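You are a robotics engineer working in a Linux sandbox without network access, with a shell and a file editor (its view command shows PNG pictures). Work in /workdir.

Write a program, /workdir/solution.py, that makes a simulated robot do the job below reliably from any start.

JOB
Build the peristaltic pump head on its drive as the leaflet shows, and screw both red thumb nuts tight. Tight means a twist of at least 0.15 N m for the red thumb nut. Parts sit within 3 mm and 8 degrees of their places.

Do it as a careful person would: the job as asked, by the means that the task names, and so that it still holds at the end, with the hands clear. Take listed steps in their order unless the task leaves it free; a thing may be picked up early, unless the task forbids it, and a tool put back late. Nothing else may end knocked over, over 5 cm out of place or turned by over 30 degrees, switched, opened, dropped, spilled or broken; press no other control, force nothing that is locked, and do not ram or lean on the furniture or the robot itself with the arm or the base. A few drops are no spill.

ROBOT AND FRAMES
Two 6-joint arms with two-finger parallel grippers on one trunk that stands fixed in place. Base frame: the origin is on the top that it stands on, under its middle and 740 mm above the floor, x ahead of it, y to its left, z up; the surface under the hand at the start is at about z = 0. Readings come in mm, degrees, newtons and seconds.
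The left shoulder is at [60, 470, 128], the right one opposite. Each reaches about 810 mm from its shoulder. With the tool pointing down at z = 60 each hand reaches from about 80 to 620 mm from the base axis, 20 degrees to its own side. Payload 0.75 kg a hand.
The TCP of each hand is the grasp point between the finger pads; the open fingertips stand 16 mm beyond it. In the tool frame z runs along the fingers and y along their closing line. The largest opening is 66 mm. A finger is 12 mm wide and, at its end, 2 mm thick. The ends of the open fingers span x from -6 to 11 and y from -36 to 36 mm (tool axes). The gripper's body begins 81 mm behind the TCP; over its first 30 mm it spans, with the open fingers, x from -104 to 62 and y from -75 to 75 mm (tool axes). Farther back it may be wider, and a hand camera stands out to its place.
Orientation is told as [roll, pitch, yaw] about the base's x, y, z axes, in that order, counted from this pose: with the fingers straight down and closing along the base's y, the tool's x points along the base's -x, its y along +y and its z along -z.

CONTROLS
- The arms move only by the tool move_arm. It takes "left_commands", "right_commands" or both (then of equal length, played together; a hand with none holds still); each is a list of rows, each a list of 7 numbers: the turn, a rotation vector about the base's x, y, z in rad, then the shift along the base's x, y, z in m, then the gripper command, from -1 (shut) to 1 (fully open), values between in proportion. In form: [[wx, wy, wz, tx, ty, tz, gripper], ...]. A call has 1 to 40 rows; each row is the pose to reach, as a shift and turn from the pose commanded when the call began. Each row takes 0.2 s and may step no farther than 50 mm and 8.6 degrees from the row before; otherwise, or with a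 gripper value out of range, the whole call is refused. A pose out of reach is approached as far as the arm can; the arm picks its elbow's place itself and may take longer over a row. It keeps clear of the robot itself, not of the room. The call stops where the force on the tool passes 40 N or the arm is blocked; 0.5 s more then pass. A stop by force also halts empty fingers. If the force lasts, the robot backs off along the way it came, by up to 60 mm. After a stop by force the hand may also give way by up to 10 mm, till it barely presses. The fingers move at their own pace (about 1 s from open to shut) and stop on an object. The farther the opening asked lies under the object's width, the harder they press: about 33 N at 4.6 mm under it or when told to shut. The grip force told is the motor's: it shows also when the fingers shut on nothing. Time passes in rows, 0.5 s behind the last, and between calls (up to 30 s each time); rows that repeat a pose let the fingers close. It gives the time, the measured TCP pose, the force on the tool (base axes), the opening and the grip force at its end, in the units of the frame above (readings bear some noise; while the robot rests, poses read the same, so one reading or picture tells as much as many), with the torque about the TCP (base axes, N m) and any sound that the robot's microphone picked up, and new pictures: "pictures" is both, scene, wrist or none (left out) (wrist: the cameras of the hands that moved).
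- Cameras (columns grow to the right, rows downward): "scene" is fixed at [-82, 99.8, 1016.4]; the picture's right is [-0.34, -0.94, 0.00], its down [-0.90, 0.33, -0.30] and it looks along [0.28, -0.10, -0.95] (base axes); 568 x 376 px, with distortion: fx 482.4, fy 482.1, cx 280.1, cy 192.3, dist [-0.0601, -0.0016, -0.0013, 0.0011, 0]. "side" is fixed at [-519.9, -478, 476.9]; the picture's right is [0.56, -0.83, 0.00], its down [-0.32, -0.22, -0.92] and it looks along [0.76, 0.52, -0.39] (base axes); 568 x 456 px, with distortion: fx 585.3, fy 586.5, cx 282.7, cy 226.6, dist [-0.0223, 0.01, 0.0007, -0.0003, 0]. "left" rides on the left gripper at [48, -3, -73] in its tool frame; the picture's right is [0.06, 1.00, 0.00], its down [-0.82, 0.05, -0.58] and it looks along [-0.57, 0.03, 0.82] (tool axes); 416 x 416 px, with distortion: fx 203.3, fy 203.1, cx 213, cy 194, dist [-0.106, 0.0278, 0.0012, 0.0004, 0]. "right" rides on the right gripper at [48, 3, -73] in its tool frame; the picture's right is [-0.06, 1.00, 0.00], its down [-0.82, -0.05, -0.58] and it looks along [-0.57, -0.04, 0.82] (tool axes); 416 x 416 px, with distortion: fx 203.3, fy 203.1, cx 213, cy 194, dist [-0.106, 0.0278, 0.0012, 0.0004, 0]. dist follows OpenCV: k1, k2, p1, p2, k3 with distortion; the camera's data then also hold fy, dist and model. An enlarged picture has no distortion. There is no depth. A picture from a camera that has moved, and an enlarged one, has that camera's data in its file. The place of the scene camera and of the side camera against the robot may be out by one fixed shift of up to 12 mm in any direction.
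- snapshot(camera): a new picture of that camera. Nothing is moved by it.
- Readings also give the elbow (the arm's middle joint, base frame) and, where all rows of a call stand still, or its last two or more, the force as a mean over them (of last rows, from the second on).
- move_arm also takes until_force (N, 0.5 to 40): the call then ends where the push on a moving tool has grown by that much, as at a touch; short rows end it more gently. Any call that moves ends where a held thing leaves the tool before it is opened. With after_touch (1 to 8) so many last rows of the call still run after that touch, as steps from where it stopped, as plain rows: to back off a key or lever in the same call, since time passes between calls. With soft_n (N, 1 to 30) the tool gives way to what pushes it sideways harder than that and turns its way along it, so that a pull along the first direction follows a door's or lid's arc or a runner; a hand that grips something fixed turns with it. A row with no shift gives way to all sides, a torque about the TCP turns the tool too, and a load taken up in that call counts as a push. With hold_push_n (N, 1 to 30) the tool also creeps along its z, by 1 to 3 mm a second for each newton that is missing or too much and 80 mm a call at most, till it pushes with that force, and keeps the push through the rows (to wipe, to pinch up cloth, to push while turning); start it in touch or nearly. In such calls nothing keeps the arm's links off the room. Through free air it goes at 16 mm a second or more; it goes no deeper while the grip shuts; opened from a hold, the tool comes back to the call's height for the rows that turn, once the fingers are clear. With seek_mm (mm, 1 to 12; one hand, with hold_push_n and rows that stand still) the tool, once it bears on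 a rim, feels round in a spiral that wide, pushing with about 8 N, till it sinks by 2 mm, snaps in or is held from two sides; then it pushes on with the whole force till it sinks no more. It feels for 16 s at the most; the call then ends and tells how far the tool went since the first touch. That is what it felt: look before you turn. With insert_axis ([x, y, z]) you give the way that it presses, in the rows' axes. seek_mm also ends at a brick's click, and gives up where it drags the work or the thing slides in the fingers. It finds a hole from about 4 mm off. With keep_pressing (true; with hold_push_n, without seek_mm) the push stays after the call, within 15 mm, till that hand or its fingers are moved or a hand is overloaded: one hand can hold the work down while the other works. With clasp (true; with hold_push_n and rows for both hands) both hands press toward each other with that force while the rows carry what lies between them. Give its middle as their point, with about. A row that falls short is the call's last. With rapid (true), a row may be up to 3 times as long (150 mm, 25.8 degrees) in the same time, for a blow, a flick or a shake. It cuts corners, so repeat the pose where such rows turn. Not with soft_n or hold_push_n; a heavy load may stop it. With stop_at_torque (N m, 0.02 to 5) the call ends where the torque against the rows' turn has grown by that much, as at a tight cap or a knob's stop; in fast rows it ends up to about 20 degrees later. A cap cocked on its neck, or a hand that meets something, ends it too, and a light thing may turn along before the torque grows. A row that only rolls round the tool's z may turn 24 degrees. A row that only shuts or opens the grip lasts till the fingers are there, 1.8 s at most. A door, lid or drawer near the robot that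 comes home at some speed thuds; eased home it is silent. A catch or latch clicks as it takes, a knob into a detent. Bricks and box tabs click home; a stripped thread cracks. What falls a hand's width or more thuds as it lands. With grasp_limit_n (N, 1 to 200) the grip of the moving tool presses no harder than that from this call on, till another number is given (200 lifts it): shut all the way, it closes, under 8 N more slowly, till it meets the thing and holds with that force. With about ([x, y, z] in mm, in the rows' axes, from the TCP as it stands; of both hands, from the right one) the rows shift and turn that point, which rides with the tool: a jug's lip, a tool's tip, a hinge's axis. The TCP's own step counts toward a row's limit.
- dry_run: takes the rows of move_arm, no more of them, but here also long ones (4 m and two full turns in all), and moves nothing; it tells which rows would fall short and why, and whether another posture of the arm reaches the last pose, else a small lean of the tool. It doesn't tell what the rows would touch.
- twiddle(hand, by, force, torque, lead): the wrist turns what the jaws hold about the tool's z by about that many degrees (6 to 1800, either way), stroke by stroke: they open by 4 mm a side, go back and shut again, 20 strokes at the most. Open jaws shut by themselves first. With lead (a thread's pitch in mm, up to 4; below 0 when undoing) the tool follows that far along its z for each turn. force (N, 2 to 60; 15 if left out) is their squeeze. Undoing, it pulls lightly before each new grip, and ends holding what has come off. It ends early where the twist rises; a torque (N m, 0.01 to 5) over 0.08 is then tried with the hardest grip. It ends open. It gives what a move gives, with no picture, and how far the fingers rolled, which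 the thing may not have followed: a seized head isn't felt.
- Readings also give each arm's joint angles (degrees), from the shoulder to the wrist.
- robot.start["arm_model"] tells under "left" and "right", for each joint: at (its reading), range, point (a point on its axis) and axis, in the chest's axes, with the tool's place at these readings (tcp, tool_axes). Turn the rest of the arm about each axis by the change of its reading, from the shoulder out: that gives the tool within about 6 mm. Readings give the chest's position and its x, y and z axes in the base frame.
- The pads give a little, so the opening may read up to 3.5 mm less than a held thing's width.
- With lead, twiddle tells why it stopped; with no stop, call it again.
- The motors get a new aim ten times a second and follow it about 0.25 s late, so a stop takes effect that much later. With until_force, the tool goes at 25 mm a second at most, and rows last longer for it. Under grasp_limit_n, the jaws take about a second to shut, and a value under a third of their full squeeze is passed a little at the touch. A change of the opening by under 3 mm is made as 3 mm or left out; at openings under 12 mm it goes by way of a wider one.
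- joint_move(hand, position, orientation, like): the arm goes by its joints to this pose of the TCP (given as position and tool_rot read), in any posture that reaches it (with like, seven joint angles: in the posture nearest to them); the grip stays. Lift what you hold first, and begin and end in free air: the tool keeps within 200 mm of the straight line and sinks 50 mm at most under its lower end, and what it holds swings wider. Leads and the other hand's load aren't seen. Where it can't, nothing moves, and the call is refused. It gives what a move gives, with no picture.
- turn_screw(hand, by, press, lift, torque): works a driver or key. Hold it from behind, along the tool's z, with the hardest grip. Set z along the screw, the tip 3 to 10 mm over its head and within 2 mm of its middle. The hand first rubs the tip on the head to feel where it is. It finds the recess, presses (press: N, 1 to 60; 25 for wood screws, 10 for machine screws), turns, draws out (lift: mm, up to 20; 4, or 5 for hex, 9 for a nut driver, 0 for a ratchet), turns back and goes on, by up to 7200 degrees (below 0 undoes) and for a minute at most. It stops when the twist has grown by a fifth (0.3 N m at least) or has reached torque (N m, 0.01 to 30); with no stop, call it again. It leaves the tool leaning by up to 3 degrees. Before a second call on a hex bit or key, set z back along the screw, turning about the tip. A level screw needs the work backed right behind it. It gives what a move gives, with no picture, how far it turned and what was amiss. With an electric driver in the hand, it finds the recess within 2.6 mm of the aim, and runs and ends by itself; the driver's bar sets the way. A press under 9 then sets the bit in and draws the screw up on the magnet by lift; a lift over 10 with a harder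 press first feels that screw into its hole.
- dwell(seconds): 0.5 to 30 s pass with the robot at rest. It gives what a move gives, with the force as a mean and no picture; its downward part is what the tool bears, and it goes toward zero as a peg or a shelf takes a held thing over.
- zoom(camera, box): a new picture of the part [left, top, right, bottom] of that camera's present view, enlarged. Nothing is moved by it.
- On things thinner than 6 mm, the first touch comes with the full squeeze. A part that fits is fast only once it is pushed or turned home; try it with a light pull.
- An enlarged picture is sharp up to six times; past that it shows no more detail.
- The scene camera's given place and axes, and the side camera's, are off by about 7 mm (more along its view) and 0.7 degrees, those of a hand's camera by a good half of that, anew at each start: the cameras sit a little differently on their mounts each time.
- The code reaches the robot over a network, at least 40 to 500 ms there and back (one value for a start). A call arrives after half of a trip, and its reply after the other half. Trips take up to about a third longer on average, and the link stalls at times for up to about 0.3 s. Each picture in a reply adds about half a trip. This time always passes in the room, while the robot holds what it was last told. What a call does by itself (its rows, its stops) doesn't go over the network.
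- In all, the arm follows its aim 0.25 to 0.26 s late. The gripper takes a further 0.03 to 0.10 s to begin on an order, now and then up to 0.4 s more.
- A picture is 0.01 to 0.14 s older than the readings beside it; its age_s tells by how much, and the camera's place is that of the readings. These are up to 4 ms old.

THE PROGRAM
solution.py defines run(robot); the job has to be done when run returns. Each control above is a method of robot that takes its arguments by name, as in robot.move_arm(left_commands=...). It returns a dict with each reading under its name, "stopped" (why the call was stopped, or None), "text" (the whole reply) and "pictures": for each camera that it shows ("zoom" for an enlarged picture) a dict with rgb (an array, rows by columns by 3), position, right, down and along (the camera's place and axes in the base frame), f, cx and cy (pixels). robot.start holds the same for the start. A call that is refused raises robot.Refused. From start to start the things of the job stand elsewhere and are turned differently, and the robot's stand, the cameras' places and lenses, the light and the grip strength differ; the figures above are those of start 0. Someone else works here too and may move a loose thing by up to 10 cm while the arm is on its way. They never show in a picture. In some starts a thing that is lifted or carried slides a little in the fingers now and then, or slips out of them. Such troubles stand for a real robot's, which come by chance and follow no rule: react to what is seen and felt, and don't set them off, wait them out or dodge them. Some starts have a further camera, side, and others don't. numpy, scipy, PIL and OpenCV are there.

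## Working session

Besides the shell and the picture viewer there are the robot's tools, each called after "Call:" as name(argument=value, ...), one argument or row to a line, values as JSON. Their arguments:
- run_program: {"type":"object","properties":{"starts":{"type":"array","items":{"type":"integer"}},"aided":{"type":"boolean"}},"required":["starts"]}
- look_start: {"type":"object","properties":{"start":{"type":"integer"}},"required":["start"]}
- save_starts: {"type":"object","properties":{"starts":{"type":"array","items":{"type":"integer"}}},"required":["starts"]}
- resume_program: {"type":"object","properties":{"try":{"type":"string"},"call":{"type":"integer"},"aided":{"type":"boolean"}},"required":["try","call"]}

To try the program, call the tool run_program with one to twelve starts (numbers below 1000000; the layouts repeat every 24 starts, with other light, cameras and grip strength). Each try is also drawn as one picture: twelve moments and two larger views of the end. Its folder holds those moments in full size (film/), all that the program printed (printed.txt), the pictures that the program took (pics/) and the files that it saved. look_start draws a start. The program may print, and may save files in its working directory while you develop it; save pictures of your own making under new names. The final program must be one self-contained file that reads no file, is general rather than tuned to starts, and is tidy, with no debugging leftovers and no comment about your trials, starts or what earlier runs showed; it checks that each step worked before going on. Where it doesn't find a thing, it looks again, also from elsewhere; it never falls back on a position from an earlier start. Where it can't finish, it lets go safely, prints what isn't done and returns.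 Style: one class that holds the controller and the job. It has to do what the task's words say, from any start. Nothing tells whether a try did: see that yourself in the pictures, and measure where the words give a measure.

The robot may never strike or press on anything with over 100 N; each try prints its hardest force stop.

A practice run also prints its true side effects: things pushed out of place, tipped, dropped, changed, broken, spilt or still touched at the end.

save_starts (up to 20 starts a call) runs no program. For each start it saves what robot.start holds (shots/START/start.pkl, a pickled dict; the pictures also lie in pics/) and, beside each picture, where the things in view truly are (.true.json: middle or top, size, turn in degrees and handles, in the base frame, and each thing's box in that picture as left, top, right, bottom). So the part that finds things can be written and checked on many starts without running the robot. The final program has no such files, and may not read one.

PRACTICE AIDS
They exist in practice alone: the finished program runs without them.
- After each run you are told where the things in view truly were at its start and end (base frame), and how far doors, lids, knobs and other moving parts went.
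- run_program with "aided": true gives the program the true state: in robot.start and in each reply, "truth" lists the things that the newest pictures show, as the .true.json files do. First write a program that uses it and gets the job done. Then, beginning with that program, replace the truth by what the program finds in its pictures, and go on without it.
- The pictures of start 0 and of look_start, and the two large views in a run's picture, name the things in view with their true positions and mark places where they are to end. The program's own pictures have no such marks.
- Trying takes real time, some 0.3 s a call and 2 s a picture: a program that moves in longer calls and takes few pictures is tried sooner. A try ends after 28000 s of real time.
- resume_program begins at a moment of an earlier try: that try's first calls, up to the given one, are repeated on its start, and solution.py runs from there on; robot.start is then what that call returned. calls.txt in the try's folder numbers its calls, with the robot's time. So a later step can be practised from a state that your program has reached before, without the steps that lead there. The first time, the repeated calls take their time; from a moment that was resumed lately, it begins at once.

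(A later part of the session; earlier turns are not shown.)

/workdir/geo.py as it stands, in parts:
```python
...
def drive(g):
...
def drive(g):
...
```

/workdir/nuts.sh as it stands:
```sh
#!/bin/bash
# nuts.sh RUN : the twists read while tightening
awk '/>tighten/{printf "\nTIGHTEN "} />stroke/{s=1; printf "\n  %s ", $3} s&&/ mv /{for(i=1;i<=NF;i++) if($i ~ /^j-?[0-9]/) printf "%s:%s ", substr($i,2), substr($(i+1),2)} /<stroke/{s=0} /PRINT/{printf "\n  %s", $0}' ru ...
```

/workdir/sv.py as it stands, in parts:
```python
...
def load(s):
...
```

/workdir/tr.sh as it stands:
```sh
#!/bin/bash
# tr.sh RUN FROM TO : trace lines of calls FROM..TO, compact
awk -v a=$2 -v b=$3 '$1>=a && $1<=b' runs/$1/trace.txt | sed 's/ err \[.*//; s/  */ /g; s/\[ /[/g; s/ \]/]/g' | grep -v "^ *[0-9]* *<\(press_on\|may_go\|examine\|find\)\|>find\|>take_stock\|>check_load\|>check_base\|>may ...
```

```bash
cd /workdir; cat > anom.py <<'E'
import sys,glob,re,numpy as np
for no in sys.argv[1:]:
  for d in sorted(glob.glob('runs/%s_*'%no)):
    T=open(d+'/trace.txt').read().splitlines()
    c=lambda p:sum(p in l for l in T)
    mx=(0,0)
    for l in T:
        m=re.search(r' mv .* F \[(.*?)\]',l)
        if m:
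            f=np.linalg.norm([float(x) for x in m.group(1).split()]); mx=max(mx,(round(f),int(l.split()[0])))
    low=[(l.split()[0],re.search(r'(\d\.\d\d)/',l).group(1)) for l in T if re.search(r'fit drive( with \w+)? \d',l) and float(re.search(r'(\d\.\d\d)/',l).group(1))<0.5]
    ev=[(k,c(p)-b) for k,p,b in (('take','>take ',9),('down','>set_down',0),('insF','<insert False',0),('nutF','<start_nut False',0),('inspF','<inspect False',0),('seatF','<seated False',0),('exF','<examine False',0),('mayF','<may_go False',0),('face','>face',0),('go','>go_over',8),('print','PRINT',0))]
    print(d[5:].replace('_start',':'), 'L%d'%(int(d.split('start')[1])%24),' '.join('%s=%d'%e for e in ev if e[1]), 'strokes',c('>stroke'),'F',mx,'cpu',T[-1].split()[-1],'lowdrive',len(low))
E
python3 anom.py 044 045 047
```

```text
044:312 L0  strokes 14 F (16, 126) cpu 61 lowdrive 0
044:313 L1 take=1 down=1 strokes 14 F (16, 439) cpu 109 lowdrive 0
044:314 L2  strokes 14 F (16, 46) cpu 68 lowdrive 0
044:315 L3  strokes 17 F (16, 260) cpu 78 lowdrive 0
044:316 L4 take=2 down=2 seatF=1 face=3 go=3 strokes 15 F (14, 240) cpu 275 lowdrive 0
044:317 L5 take=3 down=2 exF=1 strokes 14 F (18, 71) cpu 198 lowdrive 0
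044:318 L6 take=1 down=1 strokes 14 F (17, 225) cpu 92 lowdrive 0
044:319 L7 take=1 exF=1 strokes 16 F (17, 40) cpu 67 lowdrive 0
044:320 L8 face=1 go=2 strokes 14 F (16, 43) cpu 127 lowdrive 0
044:321 L9 take=2 down=2 strokes 17 F (18, 219) cpu 247 lowdrive 0
044:322 L10 face=3 go=3 strokes 14 F (15, 448) cpu 54 lowdrive 0
044:323 L11  strokes 16 F (17, 255) cpu 66 lowdrive 0
045:324 L12 take=1 down=1 face=1 go=1 strokes 15 F (17, 318) cpu 72 lowdrive 0
045:325 L13 take=2 down=2 face=2 go=2 strokes 15 F (13, 122) cpu 199 lowdrive 0
045:326 L14 take=2 inspF=1 exF=1 face=2 go=2 print=3 strokes 15 F (17, 60) cpu 85 lowdrive 1
045:327 L15  strokes 15 F (16, 409) cpu 61 lowdrive 0
045:328 L16 take=2 mayF=2 strokes 18 F (17, 291) cpu 126 lowdrive 0
045:329 L17 take=1 down=1 strokes 25 F (14, 482) cpu 176 lowdrive 0
045:330 L18 take=2 down=1 strokes 16 F (14, 9) cpu 167 lowdrive 0
045:331 L19  strokes 14 F (16, 233) cpu 84 lowdrive 0
045:332 L20 take=4 down=3 exF=1 face=1 go=1 strokes 16 F (16, 376) cpu 208 lowdrive 0
045:333 L21 take=2 down=1 insF=1 strokes 15 F (19, 165) cpu 132 lowdrive 0
045:334 L22 take=-8 down=41 face=1 go=1 print=42 strokes 0 F (12, 9) cpu 935 lowdrive 0
045:335 L23 take=1 down=1 face=1 go=15 strokes 14 F (15, 319) cpu 103 lowdrive 0
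047:336 L0  strokes 16 F (14, 419) cpu 59 lowdrive 0
047:337 L1 take=1 exF=1 strokes 20 F (15, 214) cpu 54 lowdrive 0
047:338 L2 take=1 exF=1 face=1 go=1 strokes 19 F (16, 44) cpu 91 lowdrive 0
047:339 L3 insF=1 strokes 16 F (19, 491) cpu 70 lowdrive 0
047:340 L4 take=2 down=1 insF=2 exF=1 face=3 go=3 strokes 14 F (29, 134) cpu 155 lowdrive 0
047:341 L5 take=2 down=2 strokes 16 F (16, 74) cpu 168 lowdrive 0
047:342 L6 take=2 down=1 strokes 19 F (22, 238) cpu 99 lowdrive 0
047:343 L7  strokes 22 F (16, 57) cpu 65 lowdrive 0
047:344 L8 take=1 down=1 face=1 go=1 strokes 17 F (18, 286) cpu 160 lowdrive 0
047:345 L9 take=3 down=2 insF=1 seatF=1 exF=1 strokes 15 F (19, 130) cpu 283 lowdrive 0
047:346 L10 insF=1 face=2 go=3 strokes 16 F (17, 241) cpu 73 lowdrive 0
047:358 L22 face=2 go=4 strokes 14 F (15, 316) cpu 93 lowdrive 0
```

```bash
cd /workdir && for s in 337 343; do ./nuts.sh 047_start$s 260 | grep -E "TIGHT|:\.(1[0-9]|[23])"; done; ./nuts.sh 045_start329 260 | grep -E "TIGHT|:\.(1[0-9]|[23])"; for r in 047_start339 047_start340 047_start345 047_start346 045_start333; do echo $r; grep -B4 "<insert False" runs/$r/trace.txt | grep -E "mv|insert" | cut -c1-150 | sed 's/  */ /g'; done
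```

```text
TIGHTEN 
  L -148:.00 -126:.02 -105:.05 -82:.05 -60:.04 -39:.06 -17:.08 5:.13 26:.27 32:.20 39:.12 
  L -140:.12 -119:.18 -112:.15 -106:.12 
  L -145:.20 -139:.13 -134:.18 -128:.27 -122:.28 -116:.22 
  L -145:.25 -139:.13 -133:.14 
  L -142:.20 -135:.11 -130:.19 -124:.28 -118:.25 -112:.19 
TIGHTEN 
  L -141:.06 105:.25 112:.22 
  L -147:.15 -141:.20 -136:.30 -130:.23 -124:.19 
  L -142:.18 -137:.30 -131:.22 -125:.21 -119:.11 
TIGHTEN 
  L -145:.07 -123:.01 -102:-.01 -80:.07 -59:.12 -52:.16 -46:.17 -41:.23 -35:.28 -29:.25 -23:.22 -17:.16 
  L -147:.23 -140:.22 -134:.10 
  L -144:.23 -138:.18 -131:.13 
  L -141:.17 -135:.13 -128:.11 
  L -148:.27 -142:.23 -136:.17 
TIGHTEN 
  L -149:.02 -127:.03 -105:.03 -84:.03 -62:.00 -40:-.01 -18:.03 3:.14 9:.21 15:.22 20:.21 27:.20 33:.18 39:.08 
  L -150:.19 -143:.18 -137:.10 
  L -146:.15 -140:.08 -135:.14 -129:.27 -124:.24 -118:.19 -111:.03 
  L -141:.11 -119:.21 -113:.10 -107:.11 
  L -146:.14 -140:.10 -134:.15 -129:.28 -122:.18 
TIGHTEN 
  L -145:.03 -123:.05 -101:.07 -80:.05 -58:.09 -37:.21 -31:.27 -24:.21 -18:.11 
  L -147:.23 -141:.20 -135:.13 
  L -144:.23 -138:.17 -132:.12 
  L -141:.17 -135:.14 -129:.08 
  L -149:.25 -143:.17 -137:.20 -131:.10 
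  L -140:.21 -134:.11 -128:.05 
  L -148:.28 -141:.22 -135:.13 
TIGHTEN 
  L -145:.03 -123:.01 -102:.04 -80:.03 -58:.10 -37:.23 -31:.22 -25:.21 -19:.14 
  L -147:.26 -141:.20 -135:.16 
  L -144:.19 -138:.15 -132:.08 
  L -141:.17 -135:.13 -129:.11 
  L -149:.21 -143:.21 -137:.17 -130:.12 
  L -149:.26 -143:.24 -137:.16 
047_start339
129 mv 2 went [ 0. -0.1 -1.1] off [ 0.8 1.2 4.1 0.6 0. -0. ] F [-1.2 -1.9 15.4] w 15.0 j-18 M0.05 18 
130 mv 2 went [-0.2 -0.4 -0.4] off [ 0.6 0.8 3.7 0.8 -0.1 -0.1] F [ 1. -0.2 16. ] w 15.0 j-18 M0.03 18 
131 mv 1 went [-0. -0.3 -0.3] off [ 0.6 0.5 3.4 0.7 -0.1 -0.1] F [-2.2 -9.7 7.9] w 15.0 j-18 M0.01 18 
131 <insert False
047_start340
132 mv 3 went [-0. -0. -0.1] off [ 0.7 0.5 11. 0.8 -1. 0. ] F [ -5.6 -13.3 17.7] w 14.4 j-106 M-0.13 18 
133 mv 3 went [0.1 0. 0.1] off [ 0.8 0.5 11.1 0.9 -0.7 -0. ] F [-5.1 -6.1 23.5] w 14.4 j-106 M-0.31 18 
134 mv 3 went [-0. 0.1 -0.1] off [ 0.8 0.6 11. 0.9 -0.7 -0. ] F [ -7.4 -12.8 25. ] w 14.4 j-106 M-0.26 18 
134 <insert False
292 mv 2 went [ 0.1 0.1 -1.1] off [ 0.2 0.3 3.6 -0.3 -0.1 -0. ] F [-1.4 5.7 20. ] w 23.4 j32 M-0.01 18 
293 mv 1 went [-0. -0. -0.3] off [ 0.2 0.3 3.3 -0.3 -0.1 -0. ] F [-1.4 3.2 16.5] w 23.4 j32 M0.01 18 
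294 mv 1 went [-0. -0. -0.2] off [ 0.1 0.3 3.1 -0.3 -0.1 -0. ] F [-1.3 3.5 19.7] w 23.4 j32 M0.00 18 
294 <insert False
047_start345
128 mv 2 went [-0.5 -0.5 -0.4] off [ 0.6 1.7 5.8 0.7 -0.1 -0.3] F [-1.4 -4.2 5.4] w 15.0 j118 M-0.06 18 
129 mv 2 went [ 0.3 0.2 -0.2] off [ 0.9 1.9 5.6 0.8 -0.2 0. ] F [-1.1 -4.3 9.3] w 15.0 j117 M-0.05 18 
130 mv 2 went [-0.1 -0.3 -0.1] off [ 0.8 1.5 5.5 1. -0.1 -0.2] F [ 3.6 9.3 16.4] w 15.0 j117 M0.01 18 
130 <insert False
047_start346
107 mv 1 went [ 0. 0.1 -0.2] off [-0.2 0.5 3. 0.4 -0.1 -0.2] F [ 1.4 5.2 15.1] w 14.8 j-95 M-0.08 18 
108 mv 1 went [0.1 0.1 0.1] off [-0.1 0.6 3. 0.4 -0.2 -0. ] F [-2.3 -5.5 6.2] w 14.8 j-96 M-0.04 18 
109 mv 1 went [-0. 0. 0.] off [-0.1 0.6 3. 0.4 -0.2 0.1] F [-2.1 -3.6 7.4] w 14.8 j-96 M-0.03 18 
109 <insert False
045_start333
163 mv 2 went [-0. -0. -0.1] off [ 0.5 -0.2 4. -0.3 0.1 0. ] F [ 0.7 4.5 10.2] w 14.7 j116 M-0.19 18 
164 mv 2 went [-0.1 0.1 -0.3] off [ 0.4 -0.2 3.7 -0.5 0.2 0.1] F [ 2. 5.4 13.8] w 14.7 j116 M-0.21 18 
165 mv 1 went [-0.1 0.1 -0.2] off [ 0.4 -0.1 3.5 -0.5 0.5 0.3] F [ 2.6 7.1 17.3] w 14.7 j116 M-0.33 18 
165 <insert False
```

Call:
run_program(
  starts=[347,348,349,350,351,352,353,354,355,356,357,359],
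)

```text
start 347: the program ran to its end; ended at 919 s after 521 calls; force stops 0; side effects: none; picture: runs/048_start347/film.png
truly, at the start (base frame, mm): pump drive middle [190.0, 75.0, 58.0], turned 0.0 degrees; rotor middle [-17.0, -157.0, 16.0], turned 179.0 degrees; rotor plate middle [253.0, -218.0, 22.0], turned -103.0 degrees; roller middle [108.0, -148.0, 10.0], turned -52.0 degrees; roller middle [130.0, -55.0, 10.0], turned 82.0 degrees; roller middle [298.0, -324.0, 10.0], turned 179.0 degrees; roller middle [2.0, -253.0, 10.0], turned 94.0 degrees; tube cassette middle [99.0, 281.0, 13.0], turned -172.0 degrees; red thumb nut middle [188.0, 189.0, 7.0], turned 32.0 degrees; red thumb nut middle [297.0, 315.0, 7.0], turned -158.0 degrees; pump head leaflet middle [463.0, 137.0, 133.0], turned -89.0 degrees; rotor rest middle [263.0, -175.0, 9.0], turned -103.0 degrees
truly, at the end (base frame, mm): pump drive middle [190.0, 75.0, 58.0], turned 0.0 degrees; rotor middle [191.0, 60.0, 85.0], turned -1.0 degrees; rotor plate middle [191.0, 61.0, 99.0], turned -91.0 degrees; roller middle [190.0, 40.0, 85.0], turned -9.0 degrees; roller middle [212.0, 60.0, 85.0], turned 92.0 degrees; roller middle [191.0, 81.0, 85.0], turned -120.0 degrees; roller middle [170.0, 61.0, 85.0], turned 168.0 degrees; tube cassette middle [190.0, 74.0, 79.0], turned 0.0 degrees; red thumb nut middle [190.0, 125.0, 99.0], turned 3.0 degrees; red thumb nut middle [190.0, 61.0, 110.0], turned 136.0 degrees; rotor rest middle [263.0, -176.0, 9.0], turned -103.0 degrees; pump head leaflet middle [463.0, 137.0, 133.0], turned -89.0 degrees
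done 9

start 348: the program ran to its end; ended at 660 s after 463 calls; force stops 0; side effects: none; picture: runs/048_start348/film.png
truly, at the start (base frame, mm): pump drive middle [192.0, -48.0, 58.0], turned -10.0 degrees; rotor middle [107.0, -285.0, 16.0], turned -17.0 degrees; rotor plate middle [253.0, -352.0, 22.0], turned -79.0 degrees; roller middle [23.0, -116.0, 10.0], turned 14.0 degrees; roller middle [119.0, 117.0, 10.0], turned 21.0 degrees; roller middle [42.0, -183.0, 10.0], turned -95.0 degrees; roller middle [177.0, -162.0, 10.0], turned 78.0 degrees; tube cassette middle [265.0, 205.0, 13.0], turned -124.0 degrees; red thumb nut middle [153.0, 345.0, 7.0], turned 77.0 degrees; red thumb nut middle [115.0, 236.0, 7.0], turned 45.0 degrees; pump head leaflet middle [497.0, -65.0, 133.0], turned -93.0 degrees; rotor rest middle [245.0, -309.0, 9.0], turned -79.0 degrees
truly, at the end (base frame, mm): pump drive middle [192.0, -47.0, 58.0], turned -10.0 degrees; rotor middle [189.0, -61.0, 85.0], turned -10.0 degrees; rotor plate middle [189.0, -62.0, 99.0], turned -10.0 degrees; roller middle [210.0, -65.0, 85.0], turned -58.0 degrees; roller middle [186.0, -82.0, 85.0], turned 73.0 degrees; roller middle [169.0, -58.0, 85.0], turned 165.0 degrees; tube cassette middle [191.0, -48.0, 79.0], turned -10.0 degrees; red thumb nut middle [189.0, -61.0, 110.0], turned -160.0 degrees; red thumb nut middle [200.0, 2.0, 99.0], turned 8.0 degrees; rotor rest middle [245.0, -309.0, 9.0], turned -79.0 degrees
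done 9

start 349: the program ran to its end; ended at 741 s after 474 calls; force stops 0; side effects: none; picture: runs/048_start349/film.png
truly, at the start (base frame, mm): pump drive middle [266.0, 106.0, 58.0], turned 16.0 degrees; rotor middle [162.0, -317.0, 16.0], turned 9.0 degrees; rotor plate middle [90.0, -171.0, 22.0], turned -91.0 degrees; roller middle [82.0, -314.0, 10.0], turned 135.0 degrees; roller middle [100.0, 135.0, 10.0], turned 6.0 degrees; roller middle [190.0, -115.0, 10.0], turned -3.0 degrees; roller middle [206.0, -26.0, 10.0], turned -53.0 degrees; tube cassette middle [217.0, 313.0, 13.0], turned 75.0 degrees; red thumb nut middle [116.0, 199.0, 7.0], turned -48.0 degrees; red thumb nut middle [90.0, 97.0, 7.0], turned 166.0 degrees; pump head leaflet middle [500.0, 74.0, 133.0], turned -86.0 degrees; rotor rest middle [90.0, -127.0, 9.0], turned -91.0 degrees
truly, at the end (base frame, mm): pump drive middle [266.0, 106.0, 58.0], turned 16.0 degrees; rotor middle [270.0, 93.0, 85.0], turned 104.0 degrees; rotor plate middle [270.0, 92.0, 99.0], turned -76.0 degrees; roller middle [275.0, 73.0, 85.0], turned -60.0 degrees; roller middle [290.0, 98.0, 85.0], turned 82.0 degrees; roller middle [264.0, 113.0, 85.0], turned 44.0 degrees; roller middle [249.0, 88.0, 85.0], turned -98.0 degrees; tube cassette middle [266.0, 106.0, 79.0], turned 16.0 degrees; red thumb nut middle [270.0, 93.0, 110.0], turned -16.0 degrees; red thumb nut middle [252.0, 155.0, 99.0], turned 53.0 degrees; rotor rest middle [90.0, -127.0, 9.0], turned -91.0 degrees
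done 9

start 350: the program ran to its end; ended at 730 s after 509 calls; force stops 0; side effects: none; picture: runs/048_start350/film.png
truly, at the start (base frame, mm): pump drive middle [194.0, 60.0, 58.0], turned -90.0 degrees; rotor middle [260.0, -138.0, 23.0], turned -25.0 degrees; rotor plate middle [211.0, -242.0, 22.0], turned -91.0 degrees; roller middle [228.0, -65.0, 10.0], turned -163.0 degrees; roller middle [69.0, -196.0, 10.0], turned 47.0 degrees; roller middle [138.0, -262.0, 10.0], turned 115.0 degrees; roller middle [48.0, -284.0, 10.0], turned 35.0 degrees; tube cassette middle [130.0, 260.0, 13.0], turned 79.0 degrees; red thumb nut middle [33.0, 98.0, 7.0], turned 70.0 degrees; red thumb nut middle [134.0, -80.0, 7.0], turned -84.0 degrees; rotor rest middle [212.0, -198.0, 9.0], turned -91.0 degrees
truly, at the end (base frame, mm): pump drive middle [194.0, 60.0, 58.0], turned -90.0 degrees; rotor middle [180.0, 60.0, 85.0], turned -178.0 degrees; rotor plate middle [180.0, 61.0, 99.0], turned -88.0 degrees; roller middle [181.0, 40.0, 85.0], turned -62.0 degrees; roller middle [160.0, 60.0, 85.0], turned 155.0 degrees; roller middle [180.0, 81.0, 85.0], turned 136.0 degrees; roller middle [201.0, 61.0, 85.0], turned -86.0 degrees; tube cassette middle [194.0, 60.0, 79.0], turned -90.0 degrees; red thumb nut middle [180.0, 60.0, 110.0], turned -66.0 degrees; red thumb nut middle [244.0, 61.0, 99.0], turned -84.0 degrees; rotor rest middle [212.0, -198.0, 9.0], turned -91.0 degrees
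done 9

start 351: the program ran to its end; ended at 719 s after 531 calls; force stops 0; side effects: none; picture: runs/048_start351/film.png
truly, at the start (base frame, mm): pump drive middle [243.0, -23.0, 58.0], turned 53.0 degrees; rotor middle [29.0, -204.0, 16.0], turned 98.0 degrees; rotor plate middle [213.0, -301.0, 22.0], turned -99.0 degrees; roller middle [314.0, -160.0, 10.0], turned 118.0 degrees; roller middle [1.0, -291.0, 10.0], turned 53.0 degrees; roller middle [112.0, -295.0, 10.0], turned 33.0 degrees; roller middle [75.0, -12.0, 10.0], turned -85.0 degrees; tube cassette middle [233.0, 277.0, 13.0], turned 48.0 degrees; red thumb nut middle [42.0, 130.0, 7.0], turned -35.0 degrees; red thumb nut middle [293.0, 156.0, 7.0], turned 15.0 degrees; rotor rest middle [220.0, -258.0, 9.0], turned -99.0 degrees; pump head leaflet middle [502.0, 52.0, 133.0], turned -87.0 degrees
truly, at the end (base frame, mm): pump drive middle [243.0, -23.0, 58.0], turned 53.0 degrees; rotor middle [254.0, -31.0, 85.0], turned 143.0 degrees; rotor plate middle [254.0, -30.0, 99.0], turned -128.0 degrees; roller middle [241.0, -47.0, 85.0], turned 21.0 degrees; roller middle [271.0, -43.0, 85.0], turned -136.0 degrees; roller middle [237.0, -18.0, 85.0], turned -111.0 degrees; roller middle [266.0, -14.0, 85.0], turned 13.0 degrees; tube cassette middle [243.0, -23.0, 79.0], turned 53.0 degrees; red thumb nut middle [254.0, -31.0, 110.0], turned -103.0 degrees; red thumb nut middle [203.0, 7.0, 99.0], turned 105.0 degrees; rotor rest middle [220.0, -258.0, 9.0], turned -99.0 degrees
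done 9

start 352: the program ran to its end; ended at 826 s after 551 calls; force stops 1, the hardest at 40 N; side effects: none; picture: runs/048_start352/film.png
truly, at the start (base frame, mm): pump drive middle [235.0, 24.0, 58.0], turned -179.0 degrees; rotor middle [51.0, -260.0, 16.0], turned -49.0 degrees; rotor plate middle [218.0, -225.0, 22.0], turned -109.0 degrees; roller middle [1.0, -138.0, 10.0], turned -121.0 degrees; roller middle [6.0, 162.0, 10.0], turned -62.0 degrees; roller middle [120.0, 22.0, 10.0], turned -19.0 degrees; roller middle [58.0, -95.0, 10.0], turned -17.0 degrees; tube cassette middle [194.0, 219.0, 13.0], turned 151.0 degrees; red thumb nut middle [294.0, 396.0, 7.0], turned -59.0 degrees; red thumb nut middle [29.0, 220.0, 7.0], turned 94.0 degrees; pump head leaflet middle [443.0, -10.0, 133.0], turned -90.0 degrees; rotor rest middle [232.0, -183.0, 9.0], turned -109.0 degrees
truly, at the end (base frame, mm): pump drive middle [235.0, 25.0, 58.0], turned -179.0 degrees; rotor middle [235.0, 39.0, 85.0], turned -179.0 degrees; rotor plate middle [234.0, 39.0, 99.0], turned -179.0 degrees; roller middle [234.0, 60.0, 85.0], turned 105.0 degrees; roller middle [255.0, 39.0, 85.0], turned -44.0 degrees; roller middle [235.0, 18.0, 85.0], turned -92.0 degrees; roller middle [214.0, 38.0, 85.0], turned 135.0 degrees; tube cassette middle [235.0, 25.0, 79.0], turned -179.0 degrees; red thumb nut middle [236.0, -25.0, 99.0], turned 174.0 degrees; red thumb nut middle [235.0, 39.0, 110.0], turned 80.0 degrees; rotor rest middle [232.0, -183.0, 9.0], turned -109.0 degrees
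the right hand was stopped on its way
no free way for the left hand
done 9

start 353: the program ran to its end; ended at 876 s after 493 calls; force stops 0; side effects: none; picture: runs/048_start353/film.png
truly, at the start (base frame, mm): pump drive middle [234.0, 60.0, 58.0], turned 88.0 degrees; rotor middle [24.0, -229.0, 16.0], turned 144.0 degrees; rotor plate middle [177.0, -230.0, 22.0], turned -83.0 degrees; roller middle [250.0, -73.0, 10.0], turned 94.0 degrees; roller middle [35.0, -306.0, 10.0], turned 54.0 degrees; roller middle [73.0, 87.0, 10.0], turned 149.0 degrees; roller middle [120.0, -39.0, 10.0], turned 123.0 degrees; tube cassette middle [102.0, 230.0, 13.0], turned 95.0 degrees; red thumb nut middle [254.0, 240.0, 7.0], turned -43.0 degrees; red thumb nut middle [212.0, 305.0, 7.0], turned -179.0 degrees; pump head leaflet middle [441.0, 24.0, 133.0], turned -93.0 degrees; rotor rest middle [172.0, -187.0, 9.0], turned -83.0 degrees
truly, at the end (base frame, mm): pump drive middle [233.0, 62.0, 58.0], turned 87.0 degrees; rotor middle [247.0, 61.0, 85.0], turned 177.0 degrees; rotor plate middle [247.0, 62.0, 99.0], turned -93.0 degrees; roller middle [248.0, 82.0, 85.0], turned 120.0 degrees; roller middle [268.0, 60.0, 85.0], turned -25.0 degrees; roller middle [226.0, 62.0, 85.0], turned 128.0 degrees; roller middle [246.0, 40.0, 85.0], turned 165.0 degrees; tube cassette middle [233.0, 62.0, 79.0], turned 87.0 degrees; red thumb nut middle [183.0, 64.0, 99.0], turned -29.0 degrees; red thumb nut middle [247.0, 61.0, 110.0], turned 133.0 degrees; rotor rest middle [172.0, -187.0, 9.0], turned -83.0 degrees
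done 9

start 354: the program ran to its end; ended at 766 s after 455 calls; force stops 0; side effects: none; picture: runs/048_start354/film.png
truly, at the start (base frame, mm): pump drive middle [267.0, 123.0, 58.0], turned -4.0 degrees; rotor middle [289.0, -95.0, 16.0], turned -134.0 degrees; rotor plate middle [191.0, -127.0, 22.0], turned -76.0 degrees; roller middle [156.0, 58.0, 10.0], turned -113.0 degrees; roller middle [95.0, -241.0, 10.0], turned -42.0 degrees; roller middle [64.0, -120.0, 10.0], turned 179.0 degrees; roller middle [82.0, -172.0, 10.0], turned 14.0 degrees; tube cassette middle [60.0, 171.0, 13.0], turned 9.0 degrees; red thumb nut middle [18.0, 277.0, 7.0], turned 3.0 degrees; red thumb nut middle [248.0, 327.0, 7.0], turned -2.0 degrees; pump head leaflet middle [459.0, 65.0, 133.0], turned -89.0 degrees; rotor rest middle [181.0, -84.0, 9.0], turned -76.0 degrees
truly, at the end (base frame, mm): pump drive middle [267.0, 124.0, 58.0], turned -3.0 degrees; rotor middle [266.0, 110.0, 85.0], turned 85.0 degrees; rotor plate middle [267.0, 110.0, 99.0], turned -95.0 degrees; roller middle [287.0, 108.0, 85.0], turned -117.0 degrees; roller middle [246.0, 112.0, 85.0], turned 73.0 degrees; roller middle [268.0, 130.0, 85.0], turned 173.0 degrees; roller middle [265.0, 89.0, 85.0], turned -141.0 degrees; tube cassette middle [267.0, 123.0, 79.0], turned -3.0 degrees; red thumb nut middle [266.0, 110.0, 110.0], turned 162.0 degrees; red thumb nut middle [270.0, 174.0, 99.0], turned -78.0 degrees; rotor rest middle [181.0, -84.0, 9.0], turned -76.0 degrees; pump head leaflet middle [459.0, 65.0, 133.0], turned -89.0 degrees
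done 9

start 355: the program ran to its end; ended at 783 s after 465 calls; force stops 0; side effects: none; picture: runs/048_start355/film.png
truly, at the start (base frame, mm): pump drive middle [147.0, 50.0, 58.0], turned -86.0 degrees; rotor middle [12.0, -282.0, 16.0], turned 24.0 degrees; rotor plate middle [98.0, -215.0, 22.0], turned -94.0 degrees; roller middle [-61.0, -57.0, 10.0], turned 7.0 degrees; roller middle [268.0, 58.0, 10.0], turned 86.0 degrees; roller middle [247.0, -62.0, 10.0], turned 127.0 degrees; roller middle [28.0, 100.0, 10.0], turned 80.0 degrees; tube cassette middle [181.0, 297.0, 13.0], turned -72.0 degrees; red thumb nut middle [207.0, 187.0, 7.0], turned 31.0 degrees; red thumb nut middle [-18.0, 127.0, 7.0], turned 154.0 degrees; pump head leaflet middle [430.0, 112.0, 133.0], turned -80.0 degrees; rotor rest middle [101.0, -172.0, 9.0], turned -94.0 degrees
truly, at the end (base frame, mm): pump drive middle [147.0, 51.0, 58.0], turned -85.0 degrees; rotor middle [133.0, 50.0, 85.0], turned 93.0 degrees; rotor plate middle [133.0, 50.0, 99.0], turned -86.0 degrees; roller middle [132.0, 70.0, 85.0], turned 114.0 degrees; roller middle [154.0, 51.0, 85.0], turned -75.0 degrees; roller middle [112.0, 48.0, 85.0], turned -79.0 degrees; roller middle [134.0, 29.0, 85.0], turned -142.0 degrees; tube cassette middle [147.0, 51.0, 79.0], turned -85.0 degrees; red thumb nut middle [197.0, 55.0, 99.0], turned 68.0 degrees; red thumb nut middle [133.0, 50.0, 110.0], turned -128.0 degrees; rotor rest middle [101.0, -172.0, 9.0], turned -94.0 degrees; pump head leaflet middle [430.0, 112.0, 133.0], turned -80.0 degrees
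no free way for the left hand
done 9

start 356: the program ran to its end; ended at 917 s after 525 calls; force stops 0; side effects: none; picture: runs/048_start356/film.png
truly, at the start (base frame, mm): pump drive middle [268.0, 38.0, 58.0], turned -175.0 degrees; rotor middle [32.0, -186.0, 16.0], turned 127.0 degrees; rotor plate middle [311.0, -203.0, 22.0], turned -80.0 degrees; roller middle [148.0, -313.0, 10.0], turned 83.0 degrees; roller middle [82.0, -286.0, 10.0], turned 167.0 degrees; roller middle [121.0, -27.0, 10.0], turned -12.0 degrees; roller middle [209.0, -278.0, 10.0], turned -146.0 degrees; tube cassette middle [277.0, 236.0, 13.0], turned -90.0 degrees; red thumb nut middle [73.0, -2.0, 7.0], turned 0.0 degrees; red thumb nut middle [168.0, 156.0, 7.0], turned 119.0 degrees; rotor rest middle [304.0, -160.0, 9.0], turned -80.0 degrees; pump head leaflet middle [491.0, 80.0, 133.0], turned -86.0 degrees
truly, at the end (base frame, mm): pump drive middle [269.0, 38.0, 58.0], turned -175.0 degrees; rotor middle [268.0, 52.0, 85.0], turned -176.0 degrees; rotor plate middle [268.0, 52.0, 99.0], turned -176.0 degrees; roller middle [266.0, 73.0, 85.0], turned -103.0 degrees; roller middle [288.0, 53.0, 85.0], turned 20.0 degrees; roller middle [247.0, 50.0, 85.0], turned 37.0 degrees; roller middle [269.0, 31.0, 85.0], turned -101.0 degrees; tube cassette middle [269.0, 38.0, 79.0], turned -175.0 degrees; red thumb nut middle [273.0, -12.0, 99.0], turned 6.0 degrees; red thumb nut middle [267.0, 52.0, 110.0], turned 29.0 degrees; rotor rest middle [304.0, -160.0, 9.0], turned -80.0 degrees
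done 9

start 357: the program ran to its end; ended at 909 s after 460 calls; force stops 0; side effects: none; picture: runs/048_start357/film.png
truly, at the start (base frame, mm): pump drive middle [231.0, 56.0, 58.0], turned 164.0 degrees; rotor middle [34.0, -171.0, 16.0], turned -24.0 degrees; rotor plate middle [284.0, -227.0, 22.0], turned -102.0 degrees; roller middle [115.0, -16.0, 10.0], turned -95.0 degrees; roller middle [113.0, 74.0, 10.0], turned -177.0 degrees; roller middle [13.0, -233.0, 10.0], turned 87.0 degrees; roller middle [149.0, -89.0, 10.0], turned -42.0 degrees; tube cassette middle [207.0, 295.0, 13.0], turned 61.0 degrees; red thumb nut middle [96.0, 225.0, 7.0], turned 52.0 degrees; red thumb nut middle [-9.0, 242.0, 7.0], turned -78.0 degrees; pump head leaflet middle [487.0, -3.0, 133.0], turned -87.0 degrees; rotor rest middle [293.0, -184.0, 9.0], turned -102.0 degrees
truly, at the end (base frame, mm): pump drive middle [231.0, 56.0, 58.0], turned 164.0 degrees; rotor middle [235.0, 70.0, 85.0], turned -107.0 degrees; rotor plate middle [234.0, 70.0, 99.0], turned -107.0 degrees; roller middle [241.0, 90.0, 85.0], turned -50.0 degrees; roller middle [229.0, 50.0, 85.0], turned 76.0 degrees; roller middle [215.0, 76.0, 85.0], turned -169.0 degrees; roller middle [255.0, 64.0, 85.0], turned -87.0 degrees; tube cassette middle [231.0, 57.0, 79.0], turned 164.0 degrees; red thumb nut middle [217.0, 8.0, 99.0], turned 27.0 degrees; red thumb nut middle [235.0, 70.0, 110.0], turned 10.0 degrees; rotor rest middle [293.0, -184.0, 9.0], turned -102.0 degrees
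done 9

start 359: the program ran to its end; ended at 829 s after 513 calls; force stops 0; side effects: none; picture: runs/048_start359/film.png
truly, at the start (base frame, mm): pump drive middle [216.0, -50.0, 58.0], turned -122.0 degrees; rotor middle [61.0, -330.0, 29.0], turned 57.0 degrees; rotor plate middle [208.0, -302.0, 22.0], turned -89.0 degrees; roller middle [65.0, 69.0, 10.0], turned 175.0 degrees; roller middle [72.0, -170.0, 10.0], turned -99.0 degrees; roller middle [68.0, -310.0, 10.0], turned -172.0 degrees; roller middle [280.0, -437.0, 10.0], turned -10.0 degrees; tube cassette middle [266.0, 155.0, 13.0], turned 80.0 degrees; red thumb nut middle [77.0, 148.0, 7.0], turned -138.0 degrees; red thumb nut middle [107.0, 355.0, 7.0], turned 32.0 degrees; rotor rest middle [207.0, -258.0, 9.0], turned -89.0 degrees; pump head leaflet middle [478.0, -82.0, 133.0], turned -86.0 degrees
truly, at the end (base frame, mm): pump drive middle [216.0, -56.0, 58.0], turned -126.0 degrees; rotor middle [205.0, -48.0, 85.0], turned -36.0 degrees; rotor plate middle [205.0, -48.0, 99.0], turned -36.0 degrees; roller middle [222.0, -60.0, 85.0], turned 155.0 degrees; roller middle [188.0, -35.0, 85.0], turned -60.0 degrees; roller middle [217.0, -31.0, 85.0], turned 133.0 degrees; roller middle [193.0, -64.0, 85.0], turned 95.0 degrees; tube cassette middle [216.0, -56.0, 79.0], turned -126.0 degrees; red thumb nut middle [205.0, -47.0, 110.0], turned 144.0 degrees; red thumb nut middle [257.0, -85.0, 99.0], turned 50.0 degrees; rotor rest middle [207.0, -258.0, 9.0], turned -89.0 degrees
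done 9
```

```bash
cd /workdir; python3 anom.py 048; grep -n PRINT runs/048_start35[25]/trace.txt | cut -c1-120; n=$(grep -m1 PRINT runs/048_start352/trace.txt | awk '{print $1}'); ./tr.sh 048_start352 $((n-4)) $((n+4)) 200; python3 - <<E
import pickle,numpy as np
L=pickle.load(open('runs/048_start352/log.pkl','rb'))
for e in L:
    if e.get('n')==$n and 'r' in e: print(e['r']['text'][:900]); print(len(e['k']['right_commands']))
E
```

```text
048:347 L11 take=1 insF=1 exF=1 face=1 go=1 strokes 17 F (18, 304) cpu 122 lowdrive 0
048:348 L12 take=1 down=1 insF=1 strokes 14 F (33, 206) cpu 70 lowdrive 0
048:349 L13 take=2 down=1 face=1 go=1 strokes 17 F (14, 11) cpu 112 lowdrive 0
048:350 L14 insF=2 face=1 go=1 strokes 15 F (17, 89) cpu 76 lowdrive 0
048:351 L15  strokes 21 F (18, 222) cpu 71 lowdrive 0
048:352 L16 take=22 exF=1 mayF=19 face=1 go=1 print=2 strokes 15 F (40, 214) cpu 181 lowdrive 0
048:353 L17 take=3 down=2 exF=1 strokes 15 F (16, 92) cpu 234 lowdrive 0
048:354 L18 take=2 down=1 strokes 15 F (15, 98) cpu 147 lowdrive 1
048:355 L19 take=2 down=1 print=1 strokes 14 F (17, 117) cpu 153 lowdrive 0
048:356 L20 take=3 down=3 strokes 14 F (18, 472) cpu 263 lowdrive 0
048:357 L21 take=2 down=1 exF=1 strokes 15 F (15, 221) cpu 140 lowdrive 0
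048:359 L23 take=1 down=1 face=1 go=15 strokes 14 F (15, 252) cpu 102 lowdrive 0
runs/048_start352/trace.txt:686:209    PRINT the right hand was stopped on its way 
runs/048_start352/trace.txt:728:218    PRINT no free way for the left hand 
runs/048_start355/trace.txt:432:152    PRINT no free way for the left hand 
205 mv 23 went [-0. 0.9 -0.3] off [31.6 -47.8 47. -4.9 -1.8 -135.8] F [3.1 -11. 15.9] w 25.5 j18 M0.53 
205 >examine R roller[-4.1 -142.8 -1.4]
206 fit roller* 1.00/127 at [-4. -142.7 -1.2] yaw 0.1 tilt 0.3 d [0.1 0.1 0.2 -0. -0.3 -0.]
206 >review R [-4. -142.7 8.3] roller[-4. -142.7 -1.2]
208 >fetch roller [[0.0 [226.5 57.3 75.7]]]
208 >way_for roller[-4. -142.7 -1.2] [[0.0 [226.5 57.3 75.7]]]
208 <way_for .
208 >take roller[-4. -142.7 -1.2] .
208 >travel R [-12.5 -140.5 65.4] 26.0
209 mv 16 went [-6.3 2.9 -2.1] off [40.7 -43.1 44.7 -0.6 5.9 78.7] F [1.9 -3.3 4.6] w 24.8 j32 M0.23 w 5 (right hand): the force on the tool passed its limit 
209 PRINT the right hand was stopped on its way 
209 >fetch roller [[0.0 [226.5 57.3 75.7]]]
209 >way_for roller[-4. -142.7 -1.2] [[0.0 [226.5 57.3 75.7]]]
209 <way_for .
209 >take roller[-4. -142.7 -1.2] .
209 >travel R [1.6 -136.7 65.5] 26.0
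210 mv 27 went [-1. 2.6 -0.8] off [25.5 -44.3 43.9 -5.1 -5.5 -154.4] F [3. -7.1 4.6] w 25.1 j24 M0.06 
210 >examine R roller[-4. -142.7 -1.2]
211 fit roller* 1.00/127 at [-4.2 -142.6 -0.7] yaw 0.1 tilt 0.2 d [-0.2 0.1 0.5 0.1 -0.2 -0.]
211 >review R [-4.2 -142.6 8.8] roller[-4.2 -142.6 -0.7]
213 >fetch roller [[0.0 [226.5 57.3 75.7]]]
213 >way_for roller[-4.2 -142.6 -0.7] [[0.0 [226.5 57.3 75.7]]]
213 <way_for .
213 >take roller[-4.2 -142.6 -0.7] .
213 >travel R [-11.7 -138.5 66.] 26.0
t: 333.2
left_position: [-9.1, -119.6, 35.8]
left_tool_rot: [3.5, -7.8, -118.1]
left_ft_force: [-0.7, 2.8, -6.2]
left_moment: [0.16, -0.37, -0.22]
left_gripper_width: 65.5
left_grip_force: 0.1
left_joint angles: [96.9, 49.6, 0.0, 48.7, -0.5, 73.2, -20.9]
left_elbow: [27.9, 205.1, 277.0]
right_position: [32.2, -180.0, 111.9]
right_tool_rot: [1.1, -10.1, 68.3]
right_ft_force: [1.9, -3.3, 4.6]
right_moment: [0.25, 0.49, 0.23]
right_gripper_width: 24.8
right_grip_force: 0.1
right_joint angles: [98.2, -13.8, 0.0, 128.5, -4.8, 56.2, 32.1]
right_elbow: [62.0, -484.0, 434.0]
right joints allow a turn about the tool's z of: [10.0, 0.0]
the left forearm leant on something, up to 9 N
chest position: [0.0, -0.0, 128.0]
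chest axes: [[1.0, 0.0, 0.0], [0.0, 1.0, 0.0], [0.0, 0.0, 1.0]]
stops so far: 1, the hardest at 40 N
stopped in row 5 (right hand): the force on the tool passed its limit at 40 N (the
19
```

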